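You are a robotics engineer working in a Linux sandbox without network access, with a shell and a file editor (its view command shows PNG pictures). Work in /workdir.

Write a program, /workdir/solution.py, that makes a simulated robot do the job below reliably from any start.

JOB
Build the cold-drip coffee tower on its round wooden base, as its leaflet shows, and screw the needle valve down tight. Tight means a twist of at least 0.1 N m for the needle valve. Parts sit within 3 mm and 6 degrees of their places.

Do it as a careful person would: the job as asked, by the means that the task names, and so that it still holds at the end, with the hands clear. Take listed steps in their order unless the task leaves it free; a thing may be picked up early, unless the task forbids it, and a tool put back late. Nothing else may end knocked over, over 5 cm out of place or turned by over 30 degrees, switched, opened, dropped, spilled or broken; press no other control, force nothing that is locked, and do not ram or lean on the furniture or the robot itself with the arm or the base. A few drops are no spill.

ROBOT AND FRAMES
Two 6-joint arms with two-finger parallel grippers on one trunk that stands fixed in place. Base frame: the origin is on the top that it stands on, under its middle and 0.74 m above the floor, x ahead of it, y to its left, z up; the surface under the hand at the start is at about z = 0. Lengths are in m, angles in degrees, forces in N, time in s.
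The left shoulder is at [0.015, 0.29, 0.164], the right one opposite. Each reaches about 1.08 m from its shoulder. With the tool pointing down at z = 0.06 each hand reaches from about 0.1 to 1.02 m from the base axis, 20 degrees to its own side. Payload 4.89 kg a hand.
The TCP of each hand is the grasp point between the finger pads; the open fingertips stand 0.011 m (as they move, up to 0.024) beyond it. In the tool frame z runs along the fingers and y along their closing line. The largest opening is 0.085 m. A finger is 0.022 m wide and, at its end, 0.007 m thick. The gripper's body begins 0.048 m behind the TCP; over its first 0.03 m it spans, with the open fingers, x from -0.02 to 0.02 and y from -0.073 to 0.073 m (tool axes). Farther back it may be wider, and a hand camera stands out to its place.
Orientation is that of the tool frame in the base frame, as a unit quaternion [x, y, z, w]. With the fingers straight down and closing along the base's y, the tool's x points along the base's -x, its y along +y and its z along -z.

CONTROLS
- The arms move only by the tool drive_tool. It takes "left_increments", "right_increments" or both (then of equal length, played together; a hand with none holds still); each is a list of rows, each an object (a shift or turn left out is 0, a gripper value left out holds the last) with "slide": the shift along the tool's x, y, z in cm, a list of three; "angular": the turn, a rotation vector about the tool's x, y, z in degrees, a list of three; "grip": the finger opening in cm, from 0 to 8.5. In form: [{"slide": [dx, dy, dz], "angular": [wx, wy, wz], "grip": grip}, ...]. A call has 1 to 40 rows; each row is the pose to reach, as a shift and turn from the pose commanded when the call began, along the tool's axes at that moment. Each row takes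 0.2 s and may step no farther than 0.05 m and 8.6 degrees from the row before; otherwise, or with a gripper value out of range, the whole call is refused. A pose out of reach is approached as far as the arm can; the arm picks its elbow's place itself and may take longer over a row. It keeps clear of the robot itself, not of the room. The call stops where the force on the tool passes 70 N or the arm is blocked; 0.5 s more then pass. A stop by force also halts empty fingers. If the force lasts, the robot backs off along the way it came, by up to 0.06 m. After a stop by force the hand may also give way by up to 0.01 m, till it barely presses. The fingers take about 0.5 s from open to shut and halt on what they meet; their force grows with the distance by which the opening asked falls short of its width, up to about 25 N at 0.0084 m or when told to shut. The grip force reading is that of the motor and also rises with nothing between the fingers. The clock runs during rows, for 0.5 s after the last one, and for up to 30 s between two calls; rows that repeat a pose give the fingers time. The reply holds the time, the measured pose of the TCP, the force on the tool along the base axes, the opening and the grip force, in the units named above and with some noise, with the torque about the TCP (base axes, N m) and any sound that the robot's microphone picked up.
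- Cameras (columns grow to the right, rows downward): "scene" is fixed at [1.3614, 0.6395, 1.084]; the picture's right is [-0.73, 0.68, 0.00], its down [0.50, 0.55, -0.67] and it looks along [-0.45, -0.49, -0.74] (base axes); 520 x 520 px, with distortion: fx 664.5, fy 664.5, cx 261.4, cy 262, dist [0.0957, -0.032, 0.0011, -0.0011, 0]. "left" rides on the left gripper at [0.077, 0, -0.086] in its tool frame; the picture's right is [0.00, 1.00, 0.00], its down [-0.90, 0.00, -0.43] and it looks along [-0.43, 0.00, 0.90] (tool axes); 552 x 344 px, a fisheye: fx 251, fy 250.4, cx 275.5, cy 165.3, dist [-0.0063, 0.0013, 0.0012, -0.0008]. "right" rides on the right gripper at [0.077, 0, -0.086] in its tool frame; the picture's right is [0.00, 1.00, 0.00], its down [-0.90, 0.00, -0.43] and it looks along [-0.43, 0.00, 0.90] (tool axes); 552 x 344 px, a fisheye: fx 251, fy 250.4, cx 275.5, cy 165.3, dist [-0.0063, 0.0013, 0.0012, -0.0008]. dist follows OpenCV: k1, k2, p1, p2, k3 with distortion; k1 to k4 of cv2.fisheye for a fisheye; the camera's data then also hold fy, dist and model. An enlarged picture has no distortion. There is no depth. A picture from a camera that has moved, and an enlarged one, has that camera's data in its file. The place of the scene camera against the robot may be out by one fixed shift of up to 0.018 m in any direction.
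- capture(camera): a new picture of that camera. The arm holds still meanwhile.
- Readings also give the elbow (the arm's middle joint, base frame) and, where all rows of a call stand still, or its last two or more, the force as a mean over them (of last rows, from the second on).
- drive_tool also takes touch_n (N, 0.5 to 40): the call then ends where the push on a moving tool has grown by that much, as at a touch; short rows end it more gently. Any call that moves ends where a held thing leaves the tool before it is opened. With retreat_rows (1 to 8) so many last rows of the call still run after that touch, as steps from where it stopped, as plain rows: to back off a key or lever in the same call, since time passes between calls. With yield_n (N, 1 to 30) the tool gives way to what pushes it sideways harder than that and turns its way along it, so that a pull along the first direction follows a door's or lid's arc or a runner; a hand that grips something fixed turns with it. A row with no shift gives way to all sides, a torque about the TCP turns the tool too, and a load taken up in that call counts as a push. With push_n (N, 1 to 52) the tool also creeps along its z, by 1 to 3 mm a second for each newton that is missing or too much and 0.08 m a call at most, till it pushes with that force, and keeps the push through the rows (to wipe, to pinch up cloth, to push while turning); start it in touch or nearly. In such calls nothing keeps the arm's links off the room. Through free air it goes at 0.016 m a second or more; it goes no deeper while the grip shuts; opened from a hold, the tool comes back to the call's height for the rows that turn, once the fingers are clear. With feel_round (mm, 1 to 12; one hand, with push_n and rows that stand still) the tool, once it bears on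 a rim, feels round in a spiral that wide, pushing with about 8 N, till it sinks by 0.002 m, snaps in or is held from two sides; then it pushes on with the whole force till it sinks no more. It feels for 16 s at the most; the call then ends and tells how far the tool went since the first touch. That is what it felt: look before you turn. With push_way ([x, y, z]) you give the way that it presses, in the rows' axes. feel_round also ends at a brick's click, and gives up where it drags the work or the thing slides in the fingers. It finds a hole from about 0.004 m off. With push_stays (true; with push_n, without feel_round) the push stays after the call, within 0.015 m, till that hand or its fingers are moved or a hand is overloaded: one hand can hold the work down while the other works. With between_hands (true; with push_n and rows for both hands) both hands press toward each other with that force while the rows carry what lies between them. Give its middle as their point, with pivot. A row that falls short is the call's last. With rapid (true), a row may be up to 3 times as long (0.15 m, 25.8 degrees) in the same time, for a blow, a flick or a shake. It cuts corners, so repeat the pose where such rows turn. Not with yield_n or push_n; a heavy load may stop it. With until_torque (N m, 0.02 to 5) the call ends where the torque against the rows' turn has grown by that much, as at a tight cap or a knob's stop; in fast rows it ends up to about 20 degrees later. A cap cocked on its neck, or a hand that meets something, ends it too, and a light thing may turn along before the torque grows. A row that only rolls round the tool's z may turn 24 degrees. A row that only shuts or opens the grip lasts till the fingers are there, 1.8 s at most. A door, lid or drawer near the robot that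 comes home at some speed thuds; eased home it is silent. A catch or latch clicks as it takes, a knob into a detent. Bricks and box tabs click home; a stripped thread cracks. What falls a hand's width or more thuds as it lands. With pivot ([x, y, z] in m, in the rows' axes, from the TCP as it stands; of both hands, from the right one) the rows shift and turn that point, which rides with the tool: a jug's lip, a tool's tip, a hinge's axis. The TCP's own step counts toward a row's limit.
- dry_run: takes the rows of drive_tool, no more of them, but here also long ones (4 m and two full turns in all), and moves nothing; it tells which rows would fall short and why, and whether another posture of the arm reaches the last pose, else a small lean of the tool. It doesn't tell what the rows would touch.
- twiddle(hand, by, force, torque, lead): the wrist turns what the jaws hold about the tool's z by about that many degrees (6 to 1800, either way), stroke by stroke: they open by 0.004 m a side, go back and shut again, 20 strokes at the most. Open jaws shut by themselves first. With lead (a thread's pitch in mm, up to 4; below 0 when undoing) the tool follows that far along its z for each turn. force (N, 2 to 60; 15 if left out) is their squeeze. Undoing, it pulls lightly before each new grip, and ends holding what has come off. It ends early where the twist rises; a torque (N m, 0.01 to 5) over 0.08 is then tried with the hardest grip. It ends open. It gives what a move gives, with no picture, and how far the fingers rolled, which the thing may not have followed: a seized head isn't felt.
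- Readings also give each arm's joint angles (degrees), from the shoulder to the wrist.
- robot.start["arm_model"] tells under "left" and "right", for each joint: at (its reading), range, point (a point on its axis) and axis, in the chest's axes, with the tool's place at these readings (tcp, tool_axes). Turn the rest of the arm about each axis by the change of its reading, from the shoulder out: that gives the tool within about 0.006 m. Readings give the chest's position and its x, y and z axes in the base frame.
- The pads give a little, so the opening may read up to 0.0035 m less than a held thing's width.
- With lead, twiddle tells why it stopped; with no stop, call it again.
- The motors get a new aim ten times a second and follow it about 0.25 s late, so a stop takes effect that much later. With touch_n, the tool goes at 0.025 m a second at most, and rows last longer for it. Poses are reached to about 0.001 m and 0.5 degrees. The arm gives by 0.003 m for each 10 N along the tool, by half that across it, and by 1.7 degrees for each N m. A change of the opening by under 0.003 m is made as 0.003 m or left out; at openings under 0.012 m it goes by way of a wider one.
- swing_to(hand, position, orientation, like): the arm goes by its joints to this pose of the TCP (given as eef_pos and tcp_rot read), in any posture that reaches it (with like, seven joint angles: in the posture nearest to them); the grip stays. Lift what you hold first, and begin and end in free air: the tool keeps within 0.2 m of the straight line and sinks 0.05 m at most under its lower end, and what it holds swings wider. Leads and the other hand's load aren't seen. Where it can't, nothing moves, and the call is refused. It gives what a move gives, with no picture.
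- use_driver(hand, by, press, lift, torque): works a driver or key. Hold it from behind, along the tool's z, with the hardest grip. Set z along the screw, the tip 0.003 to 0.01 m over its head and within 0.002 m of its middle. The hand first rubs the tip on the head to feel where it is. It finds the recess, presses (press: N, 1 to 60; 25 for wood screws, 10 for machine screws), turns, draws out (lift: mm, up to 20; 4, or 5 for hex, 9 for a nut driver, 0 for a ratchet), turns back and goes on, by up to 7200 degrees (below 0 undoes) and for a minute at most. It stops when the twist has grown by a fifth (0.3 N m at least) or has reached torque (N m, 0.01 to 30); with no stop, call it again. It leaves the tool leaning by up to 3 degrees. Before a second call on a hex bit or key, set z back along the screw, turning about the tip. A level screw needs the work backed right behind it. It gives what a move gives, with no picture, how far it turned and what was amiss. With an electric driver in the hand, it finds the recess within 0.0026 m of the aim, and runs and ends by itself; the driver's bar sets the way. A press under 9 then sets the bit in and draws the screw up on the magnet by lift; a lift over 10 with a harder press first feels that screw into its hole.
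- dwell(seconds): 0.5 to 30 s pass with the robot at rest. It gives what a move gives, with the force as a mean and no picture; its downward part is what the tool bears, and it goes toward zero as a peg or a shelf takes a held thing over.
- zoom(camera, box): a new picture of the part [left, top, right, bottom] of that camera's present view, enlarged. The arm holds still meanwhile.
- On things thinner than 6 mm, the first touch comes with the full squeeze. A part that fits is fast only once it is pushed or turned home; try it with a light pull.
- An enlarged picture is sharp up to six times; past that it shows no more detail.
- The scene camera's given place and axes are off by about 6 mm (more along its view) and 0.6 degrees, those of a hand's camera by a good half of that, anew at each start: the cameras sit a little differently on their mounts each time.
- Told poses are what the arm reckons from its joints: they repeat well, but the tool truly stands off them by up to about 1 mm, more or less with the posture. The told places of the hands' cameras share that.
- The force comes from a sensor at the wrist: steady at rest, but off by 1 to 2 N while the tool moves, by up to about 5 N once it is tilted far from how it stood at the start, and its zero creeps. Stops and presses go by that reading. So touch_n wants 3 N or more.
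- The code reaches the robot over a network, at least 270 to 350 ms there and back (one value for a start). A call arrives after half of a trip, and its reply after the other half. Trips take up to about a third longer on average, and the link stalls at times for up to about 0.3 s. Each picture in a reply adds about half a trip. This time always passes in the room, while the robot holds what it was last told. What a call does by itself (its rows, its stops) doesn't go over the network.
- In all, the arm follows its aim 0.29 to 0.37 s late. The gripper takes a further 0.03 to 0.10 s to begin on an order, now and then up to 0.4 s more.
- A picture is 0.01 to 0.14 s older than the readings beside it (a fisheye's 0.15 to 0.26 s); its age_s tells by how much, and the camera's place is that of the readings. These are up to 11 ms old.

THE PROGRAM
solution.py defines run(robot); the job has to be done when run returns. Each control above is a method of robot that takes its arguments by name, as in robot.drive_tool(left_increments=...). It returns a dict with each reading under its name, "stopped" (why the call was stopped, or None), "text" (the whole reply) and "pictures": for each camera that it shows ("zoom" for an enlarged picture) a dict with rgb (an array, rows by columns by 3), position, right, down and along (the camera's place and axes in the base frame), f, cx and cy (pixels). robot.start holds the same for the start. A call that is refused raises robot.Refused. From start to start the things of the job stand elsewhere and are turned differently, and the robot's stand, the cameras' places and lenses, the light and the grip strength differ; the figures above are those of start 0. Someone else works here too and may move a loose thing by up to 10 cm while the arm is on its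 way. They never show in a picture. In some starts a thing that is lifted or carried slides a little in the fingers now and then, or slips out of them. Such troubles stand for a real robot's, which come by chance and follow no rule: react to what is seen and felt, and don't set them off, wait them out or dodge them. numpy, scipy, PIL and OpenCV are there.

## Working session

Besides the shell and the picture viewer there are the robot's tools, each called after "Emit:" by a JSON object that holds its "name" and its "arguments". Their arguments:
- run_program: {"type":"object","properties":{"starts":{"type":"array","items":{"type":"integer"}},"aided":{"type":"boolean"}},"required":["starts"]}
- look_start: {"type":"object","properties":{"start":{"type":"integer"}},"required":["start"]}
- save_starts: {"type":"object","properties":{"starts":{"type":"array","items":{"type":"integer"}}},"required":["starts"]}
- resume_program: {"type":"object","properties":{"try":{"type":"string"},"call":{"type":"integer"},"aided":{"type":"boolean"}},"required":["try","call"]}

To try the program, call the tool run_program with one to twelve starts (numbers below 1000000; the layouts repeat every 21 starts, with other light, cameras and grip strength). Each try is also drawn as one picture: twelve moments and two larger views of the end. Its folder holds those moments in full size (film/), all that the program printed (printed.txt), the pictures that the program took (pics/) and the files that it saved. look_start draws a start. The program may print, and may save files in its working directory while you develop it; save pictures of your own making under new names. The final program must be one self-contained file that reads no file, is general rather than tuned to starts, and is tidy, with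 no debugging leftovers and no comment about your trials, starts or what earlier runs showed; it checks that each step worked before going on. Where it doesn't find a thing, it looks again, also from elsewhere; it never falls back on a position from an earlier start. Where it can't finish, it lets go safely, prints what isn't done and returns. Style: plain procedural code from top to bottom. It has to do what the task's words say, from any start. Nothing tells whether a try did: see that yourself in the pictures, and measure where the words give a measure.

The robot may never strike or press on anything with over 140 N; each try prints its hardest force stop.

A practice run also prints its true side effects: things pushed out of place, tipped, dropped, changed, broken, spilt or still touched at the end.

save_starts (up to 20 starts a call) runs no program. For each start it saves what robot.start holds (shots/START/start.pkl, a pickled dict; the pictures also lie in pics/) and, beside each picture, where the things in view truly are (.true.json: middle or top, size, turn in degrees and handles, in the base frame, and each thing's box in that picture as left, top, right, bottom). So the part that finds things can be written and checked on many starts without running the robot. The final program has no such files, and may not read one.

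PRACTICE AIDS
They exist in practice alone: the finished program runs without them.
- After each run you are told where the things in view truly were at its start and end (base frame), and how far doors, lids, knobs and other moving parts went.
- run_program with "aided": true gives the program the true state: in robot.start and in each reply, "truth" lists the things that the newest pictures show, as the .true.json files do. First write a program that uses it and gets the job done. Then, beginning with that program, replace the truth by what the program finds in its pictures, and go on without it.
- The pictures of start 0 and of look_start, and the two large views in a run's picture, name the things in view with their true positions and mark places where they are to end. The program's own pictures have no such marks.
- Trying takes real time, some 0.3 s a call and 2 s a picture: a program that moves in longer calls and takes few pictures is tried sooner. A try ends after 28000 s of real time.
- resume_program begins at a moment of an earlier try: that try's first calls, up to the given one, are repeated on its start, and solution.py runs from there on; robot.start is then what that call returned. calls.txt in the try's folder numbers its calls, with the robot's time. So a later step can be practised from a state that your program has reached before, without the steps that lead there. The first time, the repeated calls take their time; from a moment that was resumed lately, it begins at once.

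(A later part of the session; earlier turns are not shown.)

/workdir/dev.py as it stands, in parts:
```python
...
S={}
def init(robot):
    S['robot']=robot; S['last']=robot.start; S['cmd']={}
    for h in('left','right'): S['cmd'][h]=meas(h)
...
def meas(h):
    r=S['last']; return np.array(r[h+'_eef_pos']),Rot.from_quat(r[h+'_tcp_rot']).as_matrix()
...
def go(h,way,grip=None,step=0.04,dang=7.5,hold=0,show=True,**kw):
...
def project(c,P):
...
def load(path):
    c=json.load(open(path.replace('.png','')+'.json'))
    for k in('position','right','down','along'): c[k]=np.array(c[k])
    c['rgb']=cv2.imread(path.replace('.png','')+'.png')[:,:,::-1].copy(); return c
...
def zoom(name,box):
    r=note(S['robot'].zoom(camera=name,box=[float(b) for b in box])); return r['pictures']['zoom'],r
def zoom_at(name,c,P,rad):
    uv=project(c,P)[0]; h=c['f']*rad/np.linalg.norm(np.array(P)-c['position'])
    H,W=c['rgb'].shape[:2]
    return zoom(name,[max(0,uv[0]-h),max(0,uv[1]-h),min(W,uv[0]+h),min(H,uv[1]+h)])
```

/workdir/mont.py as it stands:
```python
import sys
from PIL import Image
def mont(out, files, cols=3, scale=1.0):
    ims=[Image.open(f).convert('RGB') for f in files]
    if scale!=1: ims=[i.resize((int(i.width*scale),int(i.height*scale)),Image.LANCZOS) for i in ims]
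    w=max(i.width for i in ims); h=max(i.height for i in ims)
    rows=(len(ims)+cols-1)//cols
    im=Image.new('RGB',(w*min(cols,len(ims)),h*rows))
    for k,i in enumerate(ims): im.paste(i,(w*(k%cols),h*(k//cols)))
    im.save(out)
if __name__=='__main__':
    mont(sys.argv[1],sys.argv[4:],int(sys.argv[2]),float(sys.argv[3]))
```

```bash
cd /workdir; cat > kin.py <<'E'
import numpy as np
from scipy.spatial.transform import Rotation as Rot
SIDE={'left':1.0,'right':-1.0}
UP=np.array([0,0,1.0])
LIM=np.array([[-170,170],[-95,112],[2,164],[-66,273],[-170,170],[-175,175.]])
def ik(hand,P,R,flip=False):
    """P (n,3), R (n,3,3) -> joints (n,6) deg, ok, link points"""
    s=SIDE[hand]; base=np.array([0.06,0.42*s,0.164]); z=R[:,:,2]
    w3=P-0.242*z; d=w3-base; dist=np.hypot(d[:,0],d[:,1])
    az=np.arctan2(d[:,1],d[:,0])+s*np.arcsin(np.clip(0.134/dist,-1,1))
    er=np.c_[np.cos(az),np.sin(az),0*az]; et=np.c_[-np.sin(az),np.cos(az),0*az]
    zr,zt=(z*er).sum(1),(z*et).sum(1)
    phi=np.arctan2(-zr,-z[:,2]); q6=90+np.degrees(np.arcsin(np.clip(s*zt,-1,1)))
    if flip: phi=phi+np.pi; q6=-q6
    d5=np.cos(phi)[:,None]*er-np.sin(phi)[:,None]*UP
    w2=w3-0.1*d5; w1=w2+0.127*s*et
    r=((w1-base)*er).sum(1); h=w1[:,2]-base[2]; L=np.hypot(r,h)
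    c=(L*L-0.425**2-0.392**2)/(2*0.425*0.392); q4=np.arccos(np.clip(c,-1,1))
    q2=np.arctan2(r,h)-np.arctan2(0.392*np.sin(q4),0.425+0.392*np.cos(q4))
    q5=(np.degrees(q2+q4-phi)+76.5)%360-76.5
    x=R[:,:,0]
    q7=-s*np.degrees(np.arctan2((np.cross(-d5,x)*z).sum(1),(-d5*x).sum(1)))
    q=np.c_[-s*np.degrees(az),np.degrees(q2),np.degrees(q4),q5,q6,q7]
    el=base-0.007*s*et+0.425*(np.sin(q2)[:,None]*er+np.cos(q2)[:,None]*UP)
    return q,(c<1),dict(sh=base-0.138*s*et,el2=el-0.131*s*et,el=el,w1=w1,w2=w2,w3=w3,et=et*s,d5=d5)
def ori(az,tilt):
    az,tilt=np.broadcast_arrays(np.atleast_1d(az),np.atleast_1d(tilt))
    return Rot.from_euler('ZY',np.c_[az,180-tilt],degrees=True).as_matrix()
def seg(a,b,n): return a[:,None]+(b-a)[:,None]*np.linspace(0,1,n)[None,:,None]
def spheres(k,P,R):
    z=R[:,:,2]
    parts=[(seg(k['sh'],k['el2'],12),0.052),(seg(k['el2']-0.02*k['et'],k['el']+0.0*k['et'],5),0.06),(seg(k['el'],k['w1'],20),0.04),
           (seg(k['w1']+0.02*k['et'],k['w2'],6),0.042),(seg(k['w2']-0.02*k['d5'],k['w3'],6),0.042),(seg(k['w3']-0.02*z,P-0.09*z,9),0.043)]
    return np.concatenate([p for p,r in parts],1),np.concatenate([np.full(p.shape[1],r) for p,r in parts])
def board(X,top_x,bot_x,y0,y1):
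    u=np.array([top_x-bot_x,0.258]); L=np.hypot(*u); u/=L
    a=(X[...,0]-bot_x)*u[0]+X[...,2]*u[1]; b=(X[...,0]-bot_x)*u[1]-X[...,2]*u[0]
    return np.sqrt(np.maximum(0,np.maximum(-a,a-L))**2+b*b+np.maximum(0,np.maximum(y0-X[...,1],X[...,1]-y1))**2)
def leaflets(X,dx,dy):
    X=X-np.array([dx,dy,0])
    return np.minimum.reduce([board(X,0.597,0.448,-0.52,-0.10),board(X,0.597,0.448,0.425,0.845),board(X,0.477,0.626,-0.06,0.36),board(X,0.49,0.64,-1.0,-0.57)])
E
cat > tmp/t3.py <<'E'
import sys; sys.path.insert(0,'/workdir')
from kin import *
np.set_printoptions(precision=2,suppress=True,linewidth=200)
print(ik('left',np.array([[0.7201,0.1998,0.36]]),ori(-90,0))[0],ik('right',np.array([[0.7198,-0.3,0.3296]]),ori(90,0))[0])
A,T=np.meshgrid(np.arange(-180,180,10),np.arange(-75,76,5)); R=ori(A.ravel(),T.ravel())
for dx,dy in((0,0),(0.05,0.2)):
  for z in (0.015,):
    print('shift',dx,dy,'z',z,' best clearance mm, rows x, cols y')
    ys=np.arange(-0.45,0.45,0.05)+dy
    print('     ',' '.join(f'{y:5.2f}' for y in ys))
    for x in np.arange(0.66,1.03,0.04)+dx:
        row=[]
        for y in ys:
            best=(-1,'-')
            for h in SIDE:
              for flip in (False,):
                P=np.tile([x,y,z],(len(R),1)); q,ok,k=ik(h,P,R,flip)
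                ok&=((q>LIM[:,0]+2)&(q<LIM[:,1]-2)).all(1)
                X,r=spheres(k,P,R); c=(np.minimum(leaflets(X,dx,dy),X[...,2])-r).min(1); c[~ok]=-1
                best=max(best,(c.max(),h[0]))
            row.append(f'{best[0]*1000:4.0f}{best[1]}' if best[0]>-1 else '    -')
        print(f'{x:5.2f}',' '.join(row))
E
python3 tmp/t3.py
```

```text
[[  7.35  27.4   53.7   81.1   90.   -82.65]] [[ -1.22  22.91  64.74  87.64  90.   -91.22]]
shift 0 0 z 0.015  best clearance mm, rows x, cols y
      -0.45 -0.40 -0.35 -0.30 -0.25 -0.20 -0.15 -0.10 -0.05 -0.00  0.05  0.10  0.15  0.20  0.25  0.30  0.35  0.40
 0.66   46r   36r   29r   28r   29r   30r   41l   53l   58l   58l   58l   58l   58l   57l   54l   46l   37l   24l
 0.70   50r   41r   33r   34r   35r   35r   37l   50l   59l   62l   62l   62l   62l   61l   57l   50l   41l   31l
 0.74   54r   45r   37r   38r   38r   37r   35r   45l   56l   62l   62l   62l   62l   62l   59l   50l   41l   35l
 0.78   54r   46r   38r   39r   38r   36r   34r   37l   49l   59l   62l   62l   62l   62l   59l   53l   41l   37l
 0.82   54r   46r   36r   36r   35r   33r   29r   26l   40l   52l   61l   62l   62l   62l   59l   54l   41l   36l
 0.86   53r   41r   32r   31r   30r   27r   22r   16r   27l   41l   51l   59l   62l   62l   59l   50l   41l   31l
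 0.90   46r   35r   24r   23r   21r   17r   12r    4r   11l   26l   38l   47l   55l   56l   52l   46l   34l   23l
 0.94   34r   26r   13r   11r    8r    4r   -2r  -10r  -12l    6l   21l   32l   40l   43l   40l   33l   21l   12l
 0.98   23r   15r    3r   -4r   -8r  -14r  -20r  -29r  -30r  -22l   -2l   11l   23l   27l   25l   21l    9l   -3l
 1.02    7r    0r   -4r  -16r  -28r  -30r  -30r  -30r  -30r  -30r  -10l  -26l   -6l    7l    8l    2l   -9l  -20l
shift 0.05 0.2 z 0.015  best clearance mm, rows x, cols y
      -0.25 -0.20 -0.15 -0.10 -0.05 -0.00  0.05  0.10  0.15  0.20  0.25  0.30  0.35  0.40  0.45  0.50  0.55  0.60
 0.71   46r   42r   37r   24r   25l   35l   45l   50l   57l   57l   57l   57l   57l   54l   52l   46l   40l   27l
 0.75   54r   50r   41r   28r   27l   35l   47l   54l   59l   59l   59l   59l   59l   58l   57l   50l   44l   33l
 0.79   57r   52r   42r   27r   25l   34l   44l   52l   58l   61l   61l   61l   61l   59l   59l   55l   46l   33l
 0.83   54r   49r   38r   24r   18l   29l   39l   46l   52l   56l   59l   60l   61l   59l   57l   53l   44l   30l
 0.87   47r   42r   33r   20r    4l   18l   28l   37l   44l   48l   52l   53l   54l   53l   52l   48l   39l   27l
 0.91   37r   33r   23r   10r   -5r    2l   15l   25l   32l   38l   42l   44l   45l   45l   43l   39l   31l   20l
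 0.95   24r   18r   11r   -4r  -15l  -14l   -4l    8l   17l   24l   28l   32l   32l   33l   31l   28l   20l   10l
 0.99    6r    1r   -7r  -17r  -18r  -17r  -30l  -14l   -4l    5l   11l   14l   17l   16l   15l   11l    6l   -3l
 1.03  -16r  -22r  -17r  -20r  -17r  -24r  -33l  -32l  -28l  -20l  -13l   -7l   -5l   -5l   -6l  -10l  -16l  -23l
 1.07  -17r  -18r  -16r  -19r  -23r     -  -32l  -34l  -32l  -33l  -32l  -33l  -30l  -13l  -21l  -17l  -27l  -29l
```

```bash
cd /workdir; cat > tmp/t4.py <<'E'
import sys; sys.path.insert(0,'/workdir')
from kin import *
np.set_printoptions(precision=2,suppress=True,linewidth=200)
A,T=np.meshgrid(np.arange(-180,180,10),np.arange(-75,76,5)); A,T=A.ravel(),T.ravel(); R=ori(A,T)
for h,p in(('right',(0.99,-0.28,0.03)),('right',(0.95,-0.1,0.015)),('left',(0.95,-0.02,0.015)),('left',(1.0,0.1,0.015))):
  for flip in(False,True):
    P=np.tile(p,(len(R),1)); q,ok,k=ik(h,P,R,flip)
    ok&=((q>LIM[:,0]+2)&(q<LIM[:,1]-2)).all(1)
    X,r=spheres(k,P,R); C=(np.minimum(leaflets(X,0,0),X[...,2])-r); c=C.min(1); c[~ok]=-1
    print(h,p,flip)
    for i in np.argsort(-c)[:4]: print('  ',A[i],T[i],round(c[i]*1000),q[i],C[i].argmin())
for z in np.arange(0.16,0.02,-0.01):
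    P=np.array([[0.97,-0.28,z]]);R=ori(0,40); q,ok,k=ik('right',P,R);X,r=spheres(k,P,R); print(round(z,3),q,(leaflets(X,0,0)-r).min()*1000)
E
python3 tmp/t4.py
cat > solution.py <<'E'
import sys; sys.path.insert(0,'/workdir')
from dev import *
def run(robot):
    init(robot)
    go('right',[((0.52,-0.34,0.38),None),((0.8,-0.3,0.36),ori(0,10)),((0.97,-0.28,0.22),ori(0,40))])
    sc=robot.start['pictures']['scene']
    for z in np.arange(0.16,0.045,-0.01):
        r=go('right',[((0.97,-0.28,z),None)],step=0.01,hold=2)
        print(r['right_elbow'], [l for l in r['text'].split('\n') if not l.startswith(('left','right','chest','time'))])
        if round(z*100)%3==0 or r['stopped']: zoom_at('scene',sc,(0.62,-0.33,0.25),0.2)
        if r['stopped']: break
    go('right',[((0.97,-0.28,0.22),None)])
    zoom_at('scene',sc,(0.62,-0.33,0.25),0.2)
E
```

```text
right (0.99, -0.28, 0.03) False
   -160 -20 -1 [ -1.5   64.14  44.31 127.16  82.8  159.69] 26
   20 20 -1 [ -1.5   64.14  44.31 127.16  82.8  -20.31] 26
   30 20 -1 [ -2.37  64.65  42.85 124.6   79.45 -30.78] 25
   -150 -20 -1 [ -2.37  64.65  42.85 124.6   79.45 149.22] 25
right (0.99, -0.28, 0.03) True
   -170 -65 -2 [ -2.58  63.86  45.31  -6.37 -78.61  -5.39] 26
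   -180 -65 -2 [  0.48  64.25  44.46  -6.29 -90.44   0.2 ] 25
   -170 -60 -3 [ -2.41  66.45  37.83 -16.31 -79.27  -6.28] 25
   -180 -60 -4 [  0.48  66.87  36.9  -16.23 -90.41   0.24] 25
right (0.95, -0.1, 0.015) False
   30 20 -15 [  9.88  66.04  42.8  127.7   83.25 -18.99] 25
   -150 -20 -15 [  9.88  66.04  42.8  127.7   83.25 161.01] 25
   40 20 -15 [  9.01  66.51  41.43 125.27  79.86 -29.44] 25
   -140 -20 -15 [  9.01  66.51  41.43 125.27  79.86 150.56] 25
right (0.95, -0.1, 0.015) True
   -160 -65 -15 [  9.08  65.73  43.8   -5.87 -80.11  -4.66] 26
   -160 -60 -17 [  9.23  68.38  36.15 -15.91 -80.68  -5.44] 25
   -170 -65 -18 [ 12.13  66.38  42.42  -6.21 -91.93   0.9 ] 26
   30 65 -19 [  6.16  67.16  41.07  -8.79 -68.51 169.42] 25
left (0.95, -0.02, 0.015) False
   -40 35 -6 [ 15.13  70.38  41.67 144.47  76.04 -20.79] 19
   140 -35 -6 [ 15.13  70.38  41.67 144.47  76.04 159.21] 19
   140 -40 -7 [ 14.65  69.87  45.89 152.93  74.03 160.05] 20
   -40 40 -7 [ 14.65  69.87  45.89 152.93  74.03 -19.95] 20
left (0.95, -0.02, 0.015) True
   150 -75 -11 [ 15.01  71.48  37.12   3.09 -75.53  -3.96] 19
   160 -75 -13 [ 18.1   71.55  36.94   3.48 -88.16  -0.49] 19
   160 -70 -24 [ 18.11  73.85  29.5   -6.66 -88.23  -0.65] 19
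   150 -70 -25 [ 15.14  73.83  29.6   -7.21 -76.05  -5.19] 16
left (1.0, 0.1, 0.015) False
   150 -40 -2 [  7.57  69.78  46.21 153.79  75.8  162.45] 16
   -30 40 -2 [  7.57  69.78  46.21 153.79  75.8  -17.55] 16
   160 -40 -3 [  9.37  69.7   46.77 155.98  83.19 171.82] 19
   -20 40 -3 [  9.37  69.7   46.77 155.98  83.19  -8.18] 19
left (1.0, 0.1, 0.015) True
   160 -75 -14 [  8.27  71.31  37.45   3.46 -78.67  -3.08] 16
   170 -75 -16 [ 11.37  71.96  36.08   3.04 -91.32   0.35] 16
   150 -75 -26 [  5.31  73.05  33.91   0.53 -66.2   -6.79] 15
   160 -70 -30 [  8.36  73.6   30.04  -6.74 -79.07  -4.03] 16
0.16 [[  0.46  49.15  65.08 154.23  90.29   0.35]] 39.38911412859154
0.15 [[  0.46  49.77  65.51 155.28  90.29   0.35]] 32.43315315443467
0.14 [[  0.46  50.41  65.89 156.31  90.29   0.35]] 25.6818184661007
0.13 [[  0.46  51.08  66.24 157.32  90.29   0.35]] 19.225334363288013
0.12 [[  0.46  51.76  66.55 158.31  90.29   0.35]] 13.193719476527582
0.11 [[  0.46  52.47  66.82 159.29  90.29   0.35]] 6.561378034067395
0.1 [[  0.46  53.2   67.05 160.25  90.29   0.35]] -0.26915880037642337
0.09 [[  0.46  53.95  67.25 161.19  90.29   0.35]] -6.623861569730841
0.08 [[  0.46  54.71  67.4  162.12  90.29   0.35]] -12.124572589651658
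0.07 [[  0.46  55.5   67.52 163.02  90.29   0.35]] -16.68959076923781
0.06 [[  0.46  56.3   67.6  163.91  90.29   0.35]] -24.055137645996147
0.05 [[  0.46  57.13  67.65 164.77  90.29   0.35]] -30.41001748349073
0.04 [[  0.46  57.97  67.66 165.62  90.29   0.35]] -32.27162247202473
0.03 [[  0.46  58.82  67.63 166.45  90.29   0.35]] -31.790513266617893
0.02 [[  0.46  59.7   67.56 167.26  90.29   0.35]] -37.10385407850549
```

Emit:
{"name": "run_program", "arguments": {"starts": [6]}}

```text
start 6: the program ran to its end; ended at 27 s after 16 calls; force stops 0; side effects: none; picture: runs/005_start6/film.png
truly, at the start (base frame, m): tower base middle [0.799, -0.033, 0.01], turned 90.0 degrees; tower post middle [0.738, -0.234, 0.07], turned 89.0 degrees; tower post middle [0.69, -0.36, 0.07], turned 89.0 degrees; tower post middle [0.691, -0.318, 0.07], turned 89.0 degrees; tower post middle [0.691, -0.276, 0.07], turned 89.0 degrees; tower post middle [0.692, -0.234, 0.07], turned 89.0 degrees; tower post middle [0.692, -0.192, 0.07], turned 89.0 degrees; brass finial middle [0.902, -0.236, 0.013], turned 61.0 degrees; brass finial middle [0.937, -0.202, 0.013], turned -180.0 degrees; brass finial middle [0.871, -0.324, 0.013], turned -18.0 degrees; tower ring middle [0.907, 0.294, 0.01], turned -178.0 degrees; tower ring middle [0.753, 0.271, 0.01], turned 90.0 degrees; small carafe middle [0.778, 0.134, 0.036], turned 106.0 degrees; drip funnel middle [0.93, 0.046, 0.009], turned -142.0 degrees; amber coffee chamber middle [0.865, 0.143, 0.033], turned -90.0 degrees; stemmed filter middle [0.992, -0.201, 0.027], turned -119.0 degrees
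truly, at the end (base frame, m): tower base middle [0.799, -0.033, 0.01], turned 90.0 degrees; tower post middle [0.738, -0.234, 0.07], turned 89.0 degrees; tower post middle [0.69, -0.36, 0.07], turned 89.0 degrees; tower post middle [0.691, -0.318, 0.07], turned 89.0 degrees; tower post middle [0.691, -0.276, 0.07], turned 89.0 degrees; tower post middle [0.692, -0.234, 0.07], turned 89.0 degrees; tower post middle [0.692, -0.192, 0.07], turned 89.0 degrees; brass finial middle [0.902, -0.236, 0.013], turned 61.0 degrees; brass finial middle [0.937, -0.202, 0.013], turned -180.0 degrees; brass finial middle [0.871, -0.324, 0.013], turned -18.0 degrees; tower ring middle [0.907, 0.294, 0.01], turned -178.0 degrees; tower ring middle [0.753, 0.271, 0.01], turned 90.0 degrees; small carafe middle [0.778, 0.134, 0.036], turned 106.0 degrees; drip funnel middle [0.93, 0.046, 0.009], turned -142.0 degrees; amber coffee chamber middle [0.865, 0.143, 0.033], turned -90.0 degrees; stemmed filter middle [0.992, -0.201, 0.027], turned -119.0 degrees
1199] err [ 0.3  0.4 -0.1] mm [ 0.15  0.12 -0.07] F=[-2.0, -1.8, 0.3] M=[0.16, -0.21, 0.17] w=0.0852 gf=0.0 q=[0.4, 51.8, 0.0, 66.4, 158.1, 90.2, 0.5] stop=None extra=["right joints allow a turn about the tool's z of"]
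[0.3941, -0.41, 0.4271] []
t=17.7 right p=[ 0.9707 -0.2802  0.1102] err [ 0.7 -0.2  0.2] mm [ 0.15  0.12 -0.07] F=[-1.7, -1.7, 0.7] M=[0.17, -0.15, 0.14] w=0.0852 gf=0.0 q=[0.4, 52.5, 0.0, 66.6, 159.0, 90.1, 0.4] stop=None extra=["right joints allow a turn about the tool's z of"]
[0.3969, -0.4112, 0.4231] []
t=19.5 right p=[ 0.9707 -0.2806  0.1042] err [ 0.7 -0.6  4.2] mm [ 0.15 -0.24 -0.07] F=[-1.4, -2.0, 0.5] M=[0.21, -0.12, 0.17] w=0.0852 gf=0.0 q=[0.4, 53.0, 0.0, 66.9, 160.1, 90.2, 0.5] stop=None extra=["right joints allow a turn about the tool's z of", 'the right forearm leant on something, up to 25 N']
[0.399, -0.411, 0.4202] ['the right forearm leant on something, up to 25 N']
t=21.5 right p=[ 0.9718 -0.2802  0.1011] err [ 1.8 -0.2 11.1] mm [ 0.15 -0.6  -0.07] F=[-1.4, -1.9, 0.7] M=[0.18, -0.09, 0.17] w=0.0852 gf=0.1 q=[0.4, 53.4, 0.0, 67.0, 161.0, 90.2, 0.5] stop=None extra=["right joints allow a turn about the tool's z of", 'the right forearm leant on something, up to 50 N', 'hardest press of base, trunk or arm so far']
[0.4009, -0.411, 0.417] ['the right forearm leant on something, up to 50 N', 'hardest press of base, trunk or arm so far: 50 N']
t=24.5 right p=[ 0.9791 -0.2798  0.1129] err [ 9.1  0.2 32.9] mm [ 0.15 -1.47 -0.07] F=[-1.3, -1.6, -0.1] M=[0.14, -0.16, 0.13] w=0.0852 gf=0.0 q=[0.5, 53.5, 0.0, 65.3, 160.1, 90.3, 0.5] stop=stopped in row 4 (right hand): the arm was blocked (forearm on something outside); the commanded pose is now the measured one extra=["right joints allow a turn about the tool's z of", 'the right forearm leant on something, up to 80 N', 'hardest press of base, trunk or arm so far', 'stops so far', 'stopped in row 4 (right hand)']
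[0.4011, -0.41, 0.4171] ['the right forearm leant on something, up to 80 N', 'hardest press of base, trunk or arm so far: 80 N', 'stops so far: 1', 'stopped in row 4 (right hand): the arm was blocked (forearm on something outside); the commanded pose is now the measured one']
t=26.7 right p=[ 0.9694 -0.2798  0.2197] err [-0.6  0.2 -0.3] mm [0. 0. 0.] F=[-1.4, -2.3, -0.5] M=[0.21, -0.21, 0.2] w=0.0852 gf=0.0 q=[0.5, 45.7, 0.0, 62.9, 150.0, 90.3, 0.5] stop=None extra=["right joints allow a turn about the tool's z of", 'hardest press of base, trunk or arm so far', 'stops so far']
```

```bash
cd /workdir; d=$(ls -d runs/* | tail -1); cut -c1-330 $d/printed.txt; python3 mont.py tmp/a.png 3 1 $(ls $d/pics/*.png | tail -n +4)
```

```text
t=4.3 right p=[ 0.9698 -0.2803  0.2205] err [-0.2 -0.3  0.5] mm [ 0.15  0.23 -0.07] F=[-1.2, -2.2, -0.2] M=[0.22, -0.14, 0.21] w=0.0852 gf=0.0 q=[0.4, 45.8, 0.0, 61.6, 147.2, 90.2, 0.5] stop=None extra=["right joints allow a turn about the tool's z of"]
t=6.9 right p=[ 0.9697 -0.2802  0.1598] err [-0.3 -0.2 -0.2] mm [ 0.15  0.12 -0.07] F=[-1.1, -1.6, 0.8] M=[0.16, -0.07, 0.14] w=0.0852 gf=0.1 q=[0.4, 49.1, 0.0, 65.1, 154.1, 90.1, 0.5] stop=None extra=["right joints allow a turn about the tool's z of"]
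[0.381, -0.4111, 0.442] []
t=8.9 right p=[ 0.9695 -0.2803  0.1504] err [-0.5 -0.3  0.4] mm [ 0.15  0.12 -0.07] F=[-1.2, -1.5, 0.6] M=[0.14, -0.08, 0.13] w=0.0852 gf=0.0 q=[0.4, 49.7, 0.0, 65.6, 155.1, 90.1, 0.5] stop=None extra=["right joints allow a turn about the tool's z of"]
[0.384, -0.411, 0.439] []
t=11.3 right p=[ 0.9696 -0.2802  0.1396] err [-0.4 -0.2 -0.4] mm [ 0.15  0.12 -0.07] F=[-1.6, -1.8, 0.6] M=[0.17, -0.16, 0.16] w=0.0852 gf=0.1 q=[0.4, 50.4, 0.0, 66.0, 156.2, 90.1, 0.5] stop=None extra=["right joints allow a turn about the tool's z of"]
[0.387, -0.4112, 0.435] []
t=13.2 right p=[ 0.9704 -0.2796  0.1299] err [ 0.4  0.4 -0.1] mm [ 0.15  0.12 -0.07] F=[-1.8, -2.0, 0.1] M=[0.19, -0.2, 0.19] w=0.0852 gf=0.0 q=[0.4, 51.1, 0.0, 66.1, 157.1, 90.2, 0.5] stop=None extra=["right joints allow a turn about the tool's z of"]
[0.391, -0.41, 0.4308] []
t=15.2 right p=[ 0.9703 -0.2796  0.1199] err [ 0.3  0.4 -0.1] mm [ 0.15  0.12 -0.07] F=[-2.0, -1.8, 0.3] M=[0.16, -0.21, 0.17] w=0.0852 gf=0.0 q=[0.4, 51.8, 0.0, 66.4, 158.1, 90.2, 0.5] stop=None extra=["right joints allow a turn about the tool's z of"]
[0.3941, -0.41, 0.4271] []
t=17.7 right p=[ 0.9707 -0.2802  0.1102] err [ 0.7 -0.2  0.2] mm [ 0.15  0.12 -0.07] F=[-1.7, -1.7, 0.7] M=[0.17, -0.15, 0.14] w=0.0852 gf=0.0 q=[0.4, 52.5, 0.0, 66.6, 159.0, 90.1, 0.4] stop=None extra=["right joints allow a turn about the tool's z of"]
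[0.3969, -0.4112, 0.4231] []
t=19.5 right p=[ 0.9707 -0.2806  0.1042] err [ 0.7 -0.6  4.2] mm [ 0.15 -0.24 -0.07] F=[-1.4, -2.0, 0.5] M=[0.21, -0.12, 0.17] w=0.0852 gf=0.0 q=[0.4, 53.0, 0.0, 66.9, 160.1, 90.2, 0.5] stop=None extra=["right joints allow a turn about the tool's z of", 'the right forearm leant on something, up to 25 N']
[0.399, -0.411, 0.4202] ['the right forearm leant on something, up to 25 N']
t=21.5 right p=[ 0.9718 -0.2802  0.1011] err [ 1.8 -0.2 11.1] mm [ 0.15 -0.6  -0.07] F=[-1.4, -1.9, 0.7] M=[0.18, -0.09, 0.17] w=0.0852 gf=0.1 q=[0.4, 53.4, 0.0, 67.0, 161.0, 90.2, 0.5] stop=None extra=["right joints allow a turn about the tool's z of", 'the right forearm leant on something, up to 50 N', 'hardest press of base, 
[0.4009, -0.411, 0.417] ['the right forearm leant on something, up to 50 N', 'hardest press of base, trunk or arm so far: 50 N']
t=24.5 right p=[ 0.9791 -0.2798  0.1129] err [ 9.1  0.2 32.9] mm [ 0.15 -1.47 -0.07] F=[-1.3, -1.6, -0.1] M=[0.14, -0.16, 0.13] w=0.0852 gf=0.0 q=[0.5, 53.5, 0.0, 65.3, 160.1, 90.3, 0.5] stop=stopped in row 4 (right hand): the arm was blocked (forearm on something outside); the commanded pose is now the measured one extra=["righ
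[0.4011, -0.41, 0.4171] ['the right forearm leant on something, up to 80 N', 'hardest press of base, trunk or arm so far: 80 N', 'stops so far: 1', 'stopped in row 4 (right hand): the arm was blocked (forearm on something outside); the commanded pose is now the measured one']
t=26.7 right p=[ 0.9694 -0.2798  0.2197] err [-0.6  0.2 -0.3] mm [0. 0. 0.] F=[-1.4, -2.3, -0.5] M=[0.21, -0.21, 0.2] w=0.0852 gf=0.0 q=[0.5, 45.7, 0.0, 62.9, 150.0, 90.3, 0.5] stop=None extra=["right joints allow a turn about the tool's z of", 'hardest press of base, trunk or arm so far', 'stops so far']
```

View /workdir/tmp/a.png

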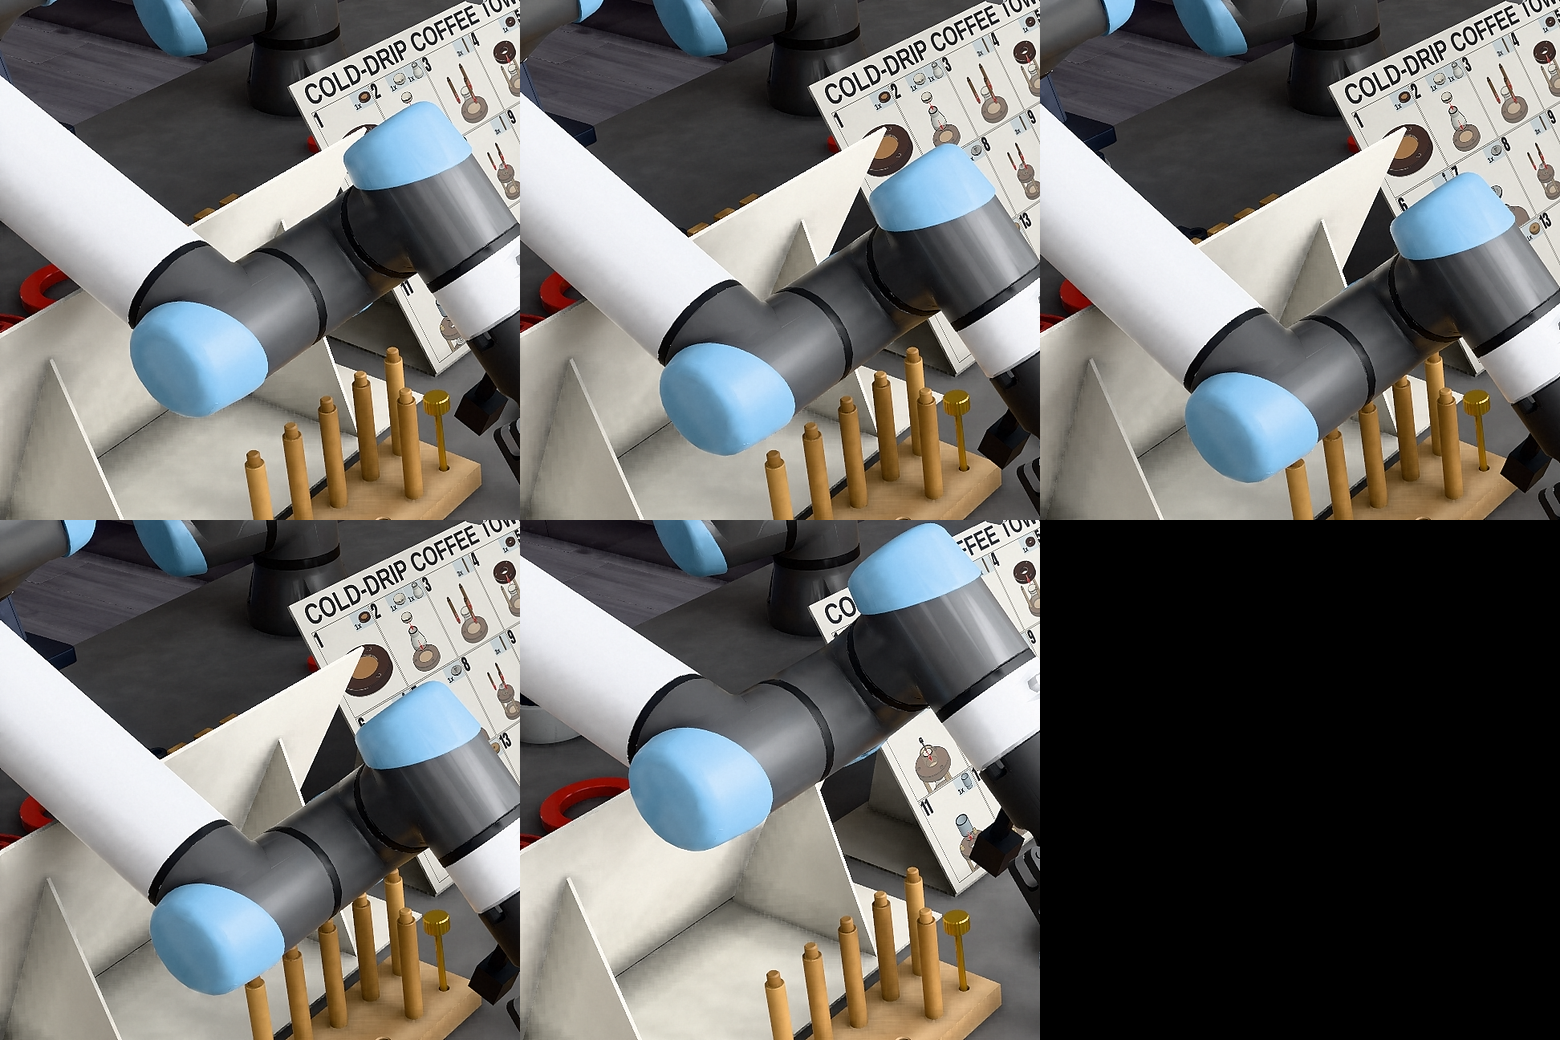

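```bash
cd /workdir; mkdir -p src; cat > src/a_head.py <<'E'
import cv2
import numpy as np
from scipy import ndimage
from scipy.optimize import least_squares
from scipy.spatial.transform import Rotation

MM = 0.001
UP = np.array([0.0, 0.0, 1.0])
SIDE = {"left": 1.0, "right": -1.0}
OTHER = {"left": "right", "right": "left"}


class Trouble(Exception):
    """A step cannot be finished."""

E
cat > src/b_arm.py <<'E'

# ---------------------------------------------------------------- the arms

JOINT_LIMITS = np.array([[-100, 100], [-60, 105], [14, 155], [-60, 265], [15, 165], [-172, 172]], float)
CAMERA_IN_TOOL = np.array([0.077, 0.0, -0.086])


def tool_axes(heading, lean):
    """Tool orientations with a level closing line: the camera stands opposite to the heading,
    and the fingers lean toward the heading (degrees)."""
    heading, lean = np.broadcast_arrays(heading, lean)
    angles = np.stack([heading, 180.0 - lean], -1)
    return Rotation.from_euler("ZY", angles, degrees=True).as_matrix()


def joints_for(hand, p, axes):
    """Joint angles (degrees) for TCP poses, elbow up; NaN where a pose is out of reach."""
    p, axes = np.atleast_2d(p), np.reshape(axes, (-1, 3, 3))
    s, x, z = SIDE[hand], axes[:, :, 0], axes[:, :, 2]
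    d = p - 0.242 * z - [0.06, 0.42 * s, 0.164]
    turn = np.arctan2(d[:, 1], d[:, 0]) + s * np.arcsin(np.minimum(0.134 / np.hypot(d[:, 0], d[:, 1]), 1))
    out = np.c_[np.cos(turn), np.sin(turn), 0 * turn]
    pitch = np.arctan2(-(z * out).sum(1), -z[:, 2])
    link = np.cos(pitch)[:, None] * out - np.sin(pitch)[:, None] * UP
    r, h = ((d - 0.1 * link) * out).sum(1), (d - 0.1 * link)[:, 2]
    bend = np.arccos(np.clip((r * r + h * h - 0.425**2 - 0.392**2) / (2 * 0.425 * 0.392), -1, 1))
    lift = np.arctan2(r, h) - np.arctan2(0.392 * np.sin(bend), 0.425 + 0.392 * np.cos(bend))
    swing = np.pi / 2 + np.arcsin(np.clip(s * (z * np.cross(UP, out)).sum(1), -1, 1))
    roll = -s * np.arctan2((np.cross(-link, x) * z).sum(1), (-link * x).sum(1))
    q = np.degrees(np.c_[-s * turn, lift, bend, lift + bend - pitch, swing, roll])
    q[:, 3] = (q[:, 3] + 76) % 360 - 76
    q[((q < JOINT_LIMITS[:, 0]) | (q > JOINT_LIMITS[:, 1])).any(1)] = np.nan
    return q


def arm_at(hand, q):
    """TCP places, tool axes, and the balls (middles, radii) that wrap the arm's links."""
    s, a = SIDE[hand], np.radians(np.atleast_2d(q))[:, :, None]
    out = np.cos(a[:, 0]) * [1, 0, 0] - s * np.sin(a[:, 0]) * [0, 1, 0]
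    inward = -s * np.cross(UP, out)
    foot = np.array([0.06, 0.42 * s, 0.164]) + 0.007 * inward
    elbow = foot + 0.425 * (np.sin(a[:, 1]) * out + np.cos(a[:, 1]) * UP)
    wrist = elbow + 0.392 * (np.sin(a[:, 1] + a[:, 2]) * out + np.cos(a[:, 1] + a[:, 2]) * UP)
    pitch = a[:, 1] + a[:, 2] - a[:, 3]
    link = np.cos(pitch) * out - np.sin(pitch) * UP
    z = -np.sin(a[:, 4]) * (np.sin(pitch) * out + np.cos(pitch) * UP) + np.cos(a[:, 4]) * inward
    x = -np.cos(a[:, 5]) * link + s * np.sin(a[:, 5]) * np.cross(z, link)
    second = wrist + 0.127 * inward
    third = second + 0.1 * link
    tubes = [(0.6 * elbow + 0.4 * foot + 0.131 * inward, elbow + 0.131 * inward, 0.05, 10),
             (elbow + 0.14 * inward, elbow + 0.01 * inward, 0.058, 6),
             (elbow, wrist, 0.04, 28),
             (wrist - 0.02 * inward, second, 0.042, 8),
             (second - 0.02 * link, third, 0.042, 6),
             (third - 0.02 * z, third + 0.12 * z, 0.042, 8)]
    middles = [u[:, None] + (v - u)[:, None] * np.linspace(0, 1, n)[:, None] for u, v, _, n in tubes]
    radii = np.concatenate([np.full(n, r) for _, _, r, n in tubes])
    return third + 0.242 * z, np.stack([x, np.cross(z, x), z], -1), np.concatenate(middles, 1), radii


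def fingertip(opening):
    """How far the fingertips stand beyond the TCP."""
    return np.sqrt(0.0575**2 - (opening / 2 - 0.0057)**2) - 0.033


def gripper_balls(opening):
    """Balls (x, y, z, radius in the tool frame) that wrap the fingers, the gripper's body and the camera."""
    y, tip = opening / 2, fingertip(opening)
    swing = np.arctan2(0.037, 0.044) - np.arcsin((y - 0.0057) / 0.0575)
    knuckle = np.array([0.0306 + 0.0317 * np.cos(swing - 0.119), -0.0835 + 0.0317 * np.sin(swing - 0.119)])
    side = [(x, y + 0.004, tip - d, 0.004) for x in (-0.007, 0, 0.007) for d in (0.004, 0.012, 0.02, 0.028, 0.036)]
    side += [(x, y + d, tip, 0) for x in (-0.011, 0.011) for d in (0, 0.007)]
    for x in (-1, 1):
        side += [(0.002 * x, y + 0.008, tip - 0.022, 0.006), (0.004 * x, y + 0.011, tip - 0.034, 0.008)]
        for t in (0, 0.5, 1):
            side.append((0.012 * x, (1 - t) * (y + 0.0075) + t * 0.0132, (1 - t) * (tip - 0.0445) - t * 0.0775, 0.008))
        for t in (0, 0.33, 0.67, 1):
            side.append((0.004 * x, *((1 - t) * np.array([y + 0.0255, tip - 0.051]) + t * knuckle), 0.011))
    side += [(0, 0.016, -0.069, 0.021), (0, 0.035, -0.085, 0.018), (0.083, 0.009, -0.1, 0.024)]
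    side = np.array(side)
    body = [(0, 0, -0.097, 0.037), (0, 0, -0.12, 0.039), (0.055, 0, -0.115, 0.02)]
    return np.vstack([side, side * [1, -1, 1, 1], body])

E
cat > tmp/t5.py <<'E'
import sys; sys.path.insert(0,'/workdir')
from dev import *
exec(open('src/a_head.py').read()+open('src/b_arm.py').read())
for h in SIDE:
    q=np.random.uniform(JOINT_LIMITS[:,0],JOINT_LIMITS[:,1],(5,6))*[0.5,0,0,0,1,1]+[0,30,60,100,0,0]
    p,R,X,r=arm_at(h,q); print(abs(joints_for(h,p,R)-q).max())
print(arm_at('right',[0.4, 52.5, 66.6, 159.0, 90.1, 0.4])[0], fingertip(0.0854),fingertip(0.01))
E
python3 tmp/t5.py
cat > solution.py <<'E'
import sys; sys.path.insert(0,'/workdir')
from dev import *
def run(robot):
    init(robot)
    sc=robot.start['pictures']['scene']
    P=np.array([0.75,0.2,0.33])
    go('left',[((0.53,0.2,0.36),None),(P,ori(40,0))])
    d=P-sc['position']; az=np.degrees(np.arctan2(d[1],d[0]))+180; el=np.degrees(np.arcsin(-d[2]/np.linalg.norm(d)))
    print(az,el)
    for w in (0.085,0.02):
        go('left',[(P,ori(az,-el))],grip=w,hold=3)
        zoom_at('scene',sc,P-0.06*S['cmd']['left'][1][:,2],0.11); pickle.dump(meas('left'),open(f'p{w}.pkl','wb'))
    R=ori(az,-el)@Rot.from_euler('z',90,degrees=True).as_matrix()
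    go('left',[(P,R)],hold=3); zoom_at('scene',sc,P-0.06*R[:,2],0.11); pickle.dump(meas('left'),open(f'pr.pkl','wb'))
E
```

```text
5.684341886080802e-14
5.684341886080802e-14
[[ 0.9707 -0.2801  0.1106]] 0.011014202253363622 0.024495738972553437
```

Emit:
{"name": "run_program", "arguments": {"starts": [2]}}

```text
start 2: the program ran to its end; ended at 13 s after 7 calls; force stops 0; side effects: none; picture: runs/006_start2/film.png
truly, at the start (base frame, m): tower base middle [0.826, -0.033, 0.01], turned 89.0 degrees; tower post middle [0.733, -0.193, 0.07], turned 90.0 degrees; tower post middle [0.687, -0.319, 0.07], turned 90.0 degrees; tower post middle [0.687, -0.277, 0.07], turned 90.0 degrees; tower post middle [0.687, -0.235, 0.07], turned 90.0 degrees; tower post middle [0.687, -0.193, 0.07], turned 90.0 degrees; tower post middle [0.687, -0.151, 0.07], turned 90.0 degrees; brass finial middle [0.954, -0.31, 0.013], turned 90.0 degrees; brass finial middle [0.717, -0.025, 0.013], turned -33.0 degrees; brass finial middle [0.912, -0.147, 0.013], turned 102.0 degrees; tower ring middle [0.915, 0.307, 0.01], turned -94.0 degrees; tower ring middle [0.734, 0.327, 0.01], turned 89.0 degrees; small carafe middle [0.728, 0.16, 0.036], turned 86.0 degrees; drip funnel middle [0.952, 0.176, 0.009], turned -66.0 degrees; amber coffee chamber middle [0.858, 0.147, 0.033], turned 82.0 degrees; stemmed filter middle [0.854, -0.181, 0.027], turned -59.0 degrees
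truly, at the end (base frame, m): tower base middle [0.826, -0.033, 0.01], turned 89.0 degrees; tower post middle [0.733, -0.193, 0.07], turned 90.0 degrees; tower post middle [0.687, -0.319, 0.07], turned 90.0 degrees; tower post middle [0.687, -0.277, 0.07], turned 90.0 degrees; tower post middle [0.687, -0.235, 0.07], turned 90.0 degrees; tower post middle [0.687, -0.193, 0.07], turned 90.0 degrees; tower post middle [0.687, -0.151, 0.07], turned 90.0 degrees; brass finial middle [0.954, -0.31, 0.013], turned 90.0 degrees; brass finial middle [0.717, -0.025, 0.013], turned -33.0 degrees; brass finial middle [0.912, -0.147, 0.013], turned 102.0 degrees; tower ring middle [0.915, 0.307, 0.01], turned -94.0 degrees; tower ring middle [0.734, 0.327, 0.01], turned 89.0 degrees; small carafe middle [0.728, 0.16, 0.036], turned 86.0 degrees; drip funnel middle [0.952, 0.176, 0.009], turned -66.0 degrees; amber coffee chamber middle [0.858, 0.147, 0.033], turned 82.0 degrees; stemmed filter middle [0.854, -0.181, 0.027], turned -59.0 degrees
t=2.6 left p=[0.7502 0.1999 0.3294] err [ 0.2 -0.1 -0.6] mm [-0.01  0.36 -0.01] F=[-0.3, 0.1, -0.2] M=[-0.03, -0.04, 0.0] w=0.0852 gf=0.0 q=[7.0, 31.8, 0.0, 51.3, 82.7, 89.9, 47.0] stop=None extra=["left joints allow a turn about the tool's z of"]
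39.6817901204806 23.97924196342492
t=5.0 left p=[0.7499 0.2004 0.3296] err [-0.1  0.4 -0.4] mm [-0.12 -0.09  0.15] F=[-1.4, 0.2, 0.8] M=[0.01, -0.27, 0.08] w=0.0852 gf=0.1 q=[1.7, 45.0, 0.0, 27.4, 54.1, 74.3, 38.9] stop=None extra=["left joints allow a turn about the tool's z of"]
t=8.0 left p=[0.7498 0.2003 0.3294] err [-0.2  0.3 -0.6] mm [-0.02 -0.05  0.12] F=[-1.1, 0.1, 0.7] M=[0.01, -0.24, 0.07] w=0.0204 gf=0.1 q=[1.7, 45.0, 0.0, 27.5, 54.1, 74.4, 38.9] stop=None extra=["left joints allow a turn about the tool's z of"]
t=12.8 left p=[0.7503 0.2002 0.3293] err [ 0.3  0.2 -0.7] mm [-0.13  0.22  0.32] F=[-1.2, 0.1, 0.5] M=[0.0, -0.23, 0.05] w=0.0204 gf=0.1 q=[1.6, 45.3, 0.0, 27.1, 53.8, 74.2, -51.0] stop=None extra=["left joints allow a turn about the tool's z of"]
```

```bash
cd /workdir; d=$(ls -d runs/* | tail -1); ls $d $d/pics; cat > tmp/t6.py <<'E'
import sys,glob; sys.path.insert(0,'/workdir')
from dev import *
exec(open('src/a_head.py').read()+open('src/b_arm.py').read())
d=sorted(glob.glob('runs/*'))[-1]; ims=[];ims2=[]
for f,n,w in zip(sorted(glob.glob(d+'/pics/*zoom.png')),('p0.085','p0.02','pr'),(0.085,0.02,0.02)):
    c=load(f); p,R=pickle.load(open(glob.glob(d+'/**/'+n+'.pkl',recursive=True)[0],'rb')); B=gripper_balls(w); X=p+B[:,:3]@R.T
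    im=c['rgb'].copy(); ims.append(im.copy())
    for uv,x,b in zip(project(c,X),X,B): cv2.circle(im,tuple(int(v) for v in uv),int(b[3]*c['f']/((x-c['position'])@c['along']))+1,(0,255,0),1)
    ims2.append(im)
cv2.imwrite('tmp/a.png',np.vstack([np.hstack(ims),np.hstack(ims2)])[:,:,::-1])
E
python3 tmp/t6.py
```

```text
runs/006_start2:
calls.txt
film
film.png
p0.02.pkl
p0.085.pkl
pics
pr.pkl
printed.txt
solution.py

runs/006_start2/pics:
000_left.json
000_left.png
000_right.json
000_right.png
000_scene.json
000_scene.png
004_zoom.json
004_zoom.png
006_zoom.json
006_zoom.png
009_zoom.json
009_zoom.png
```

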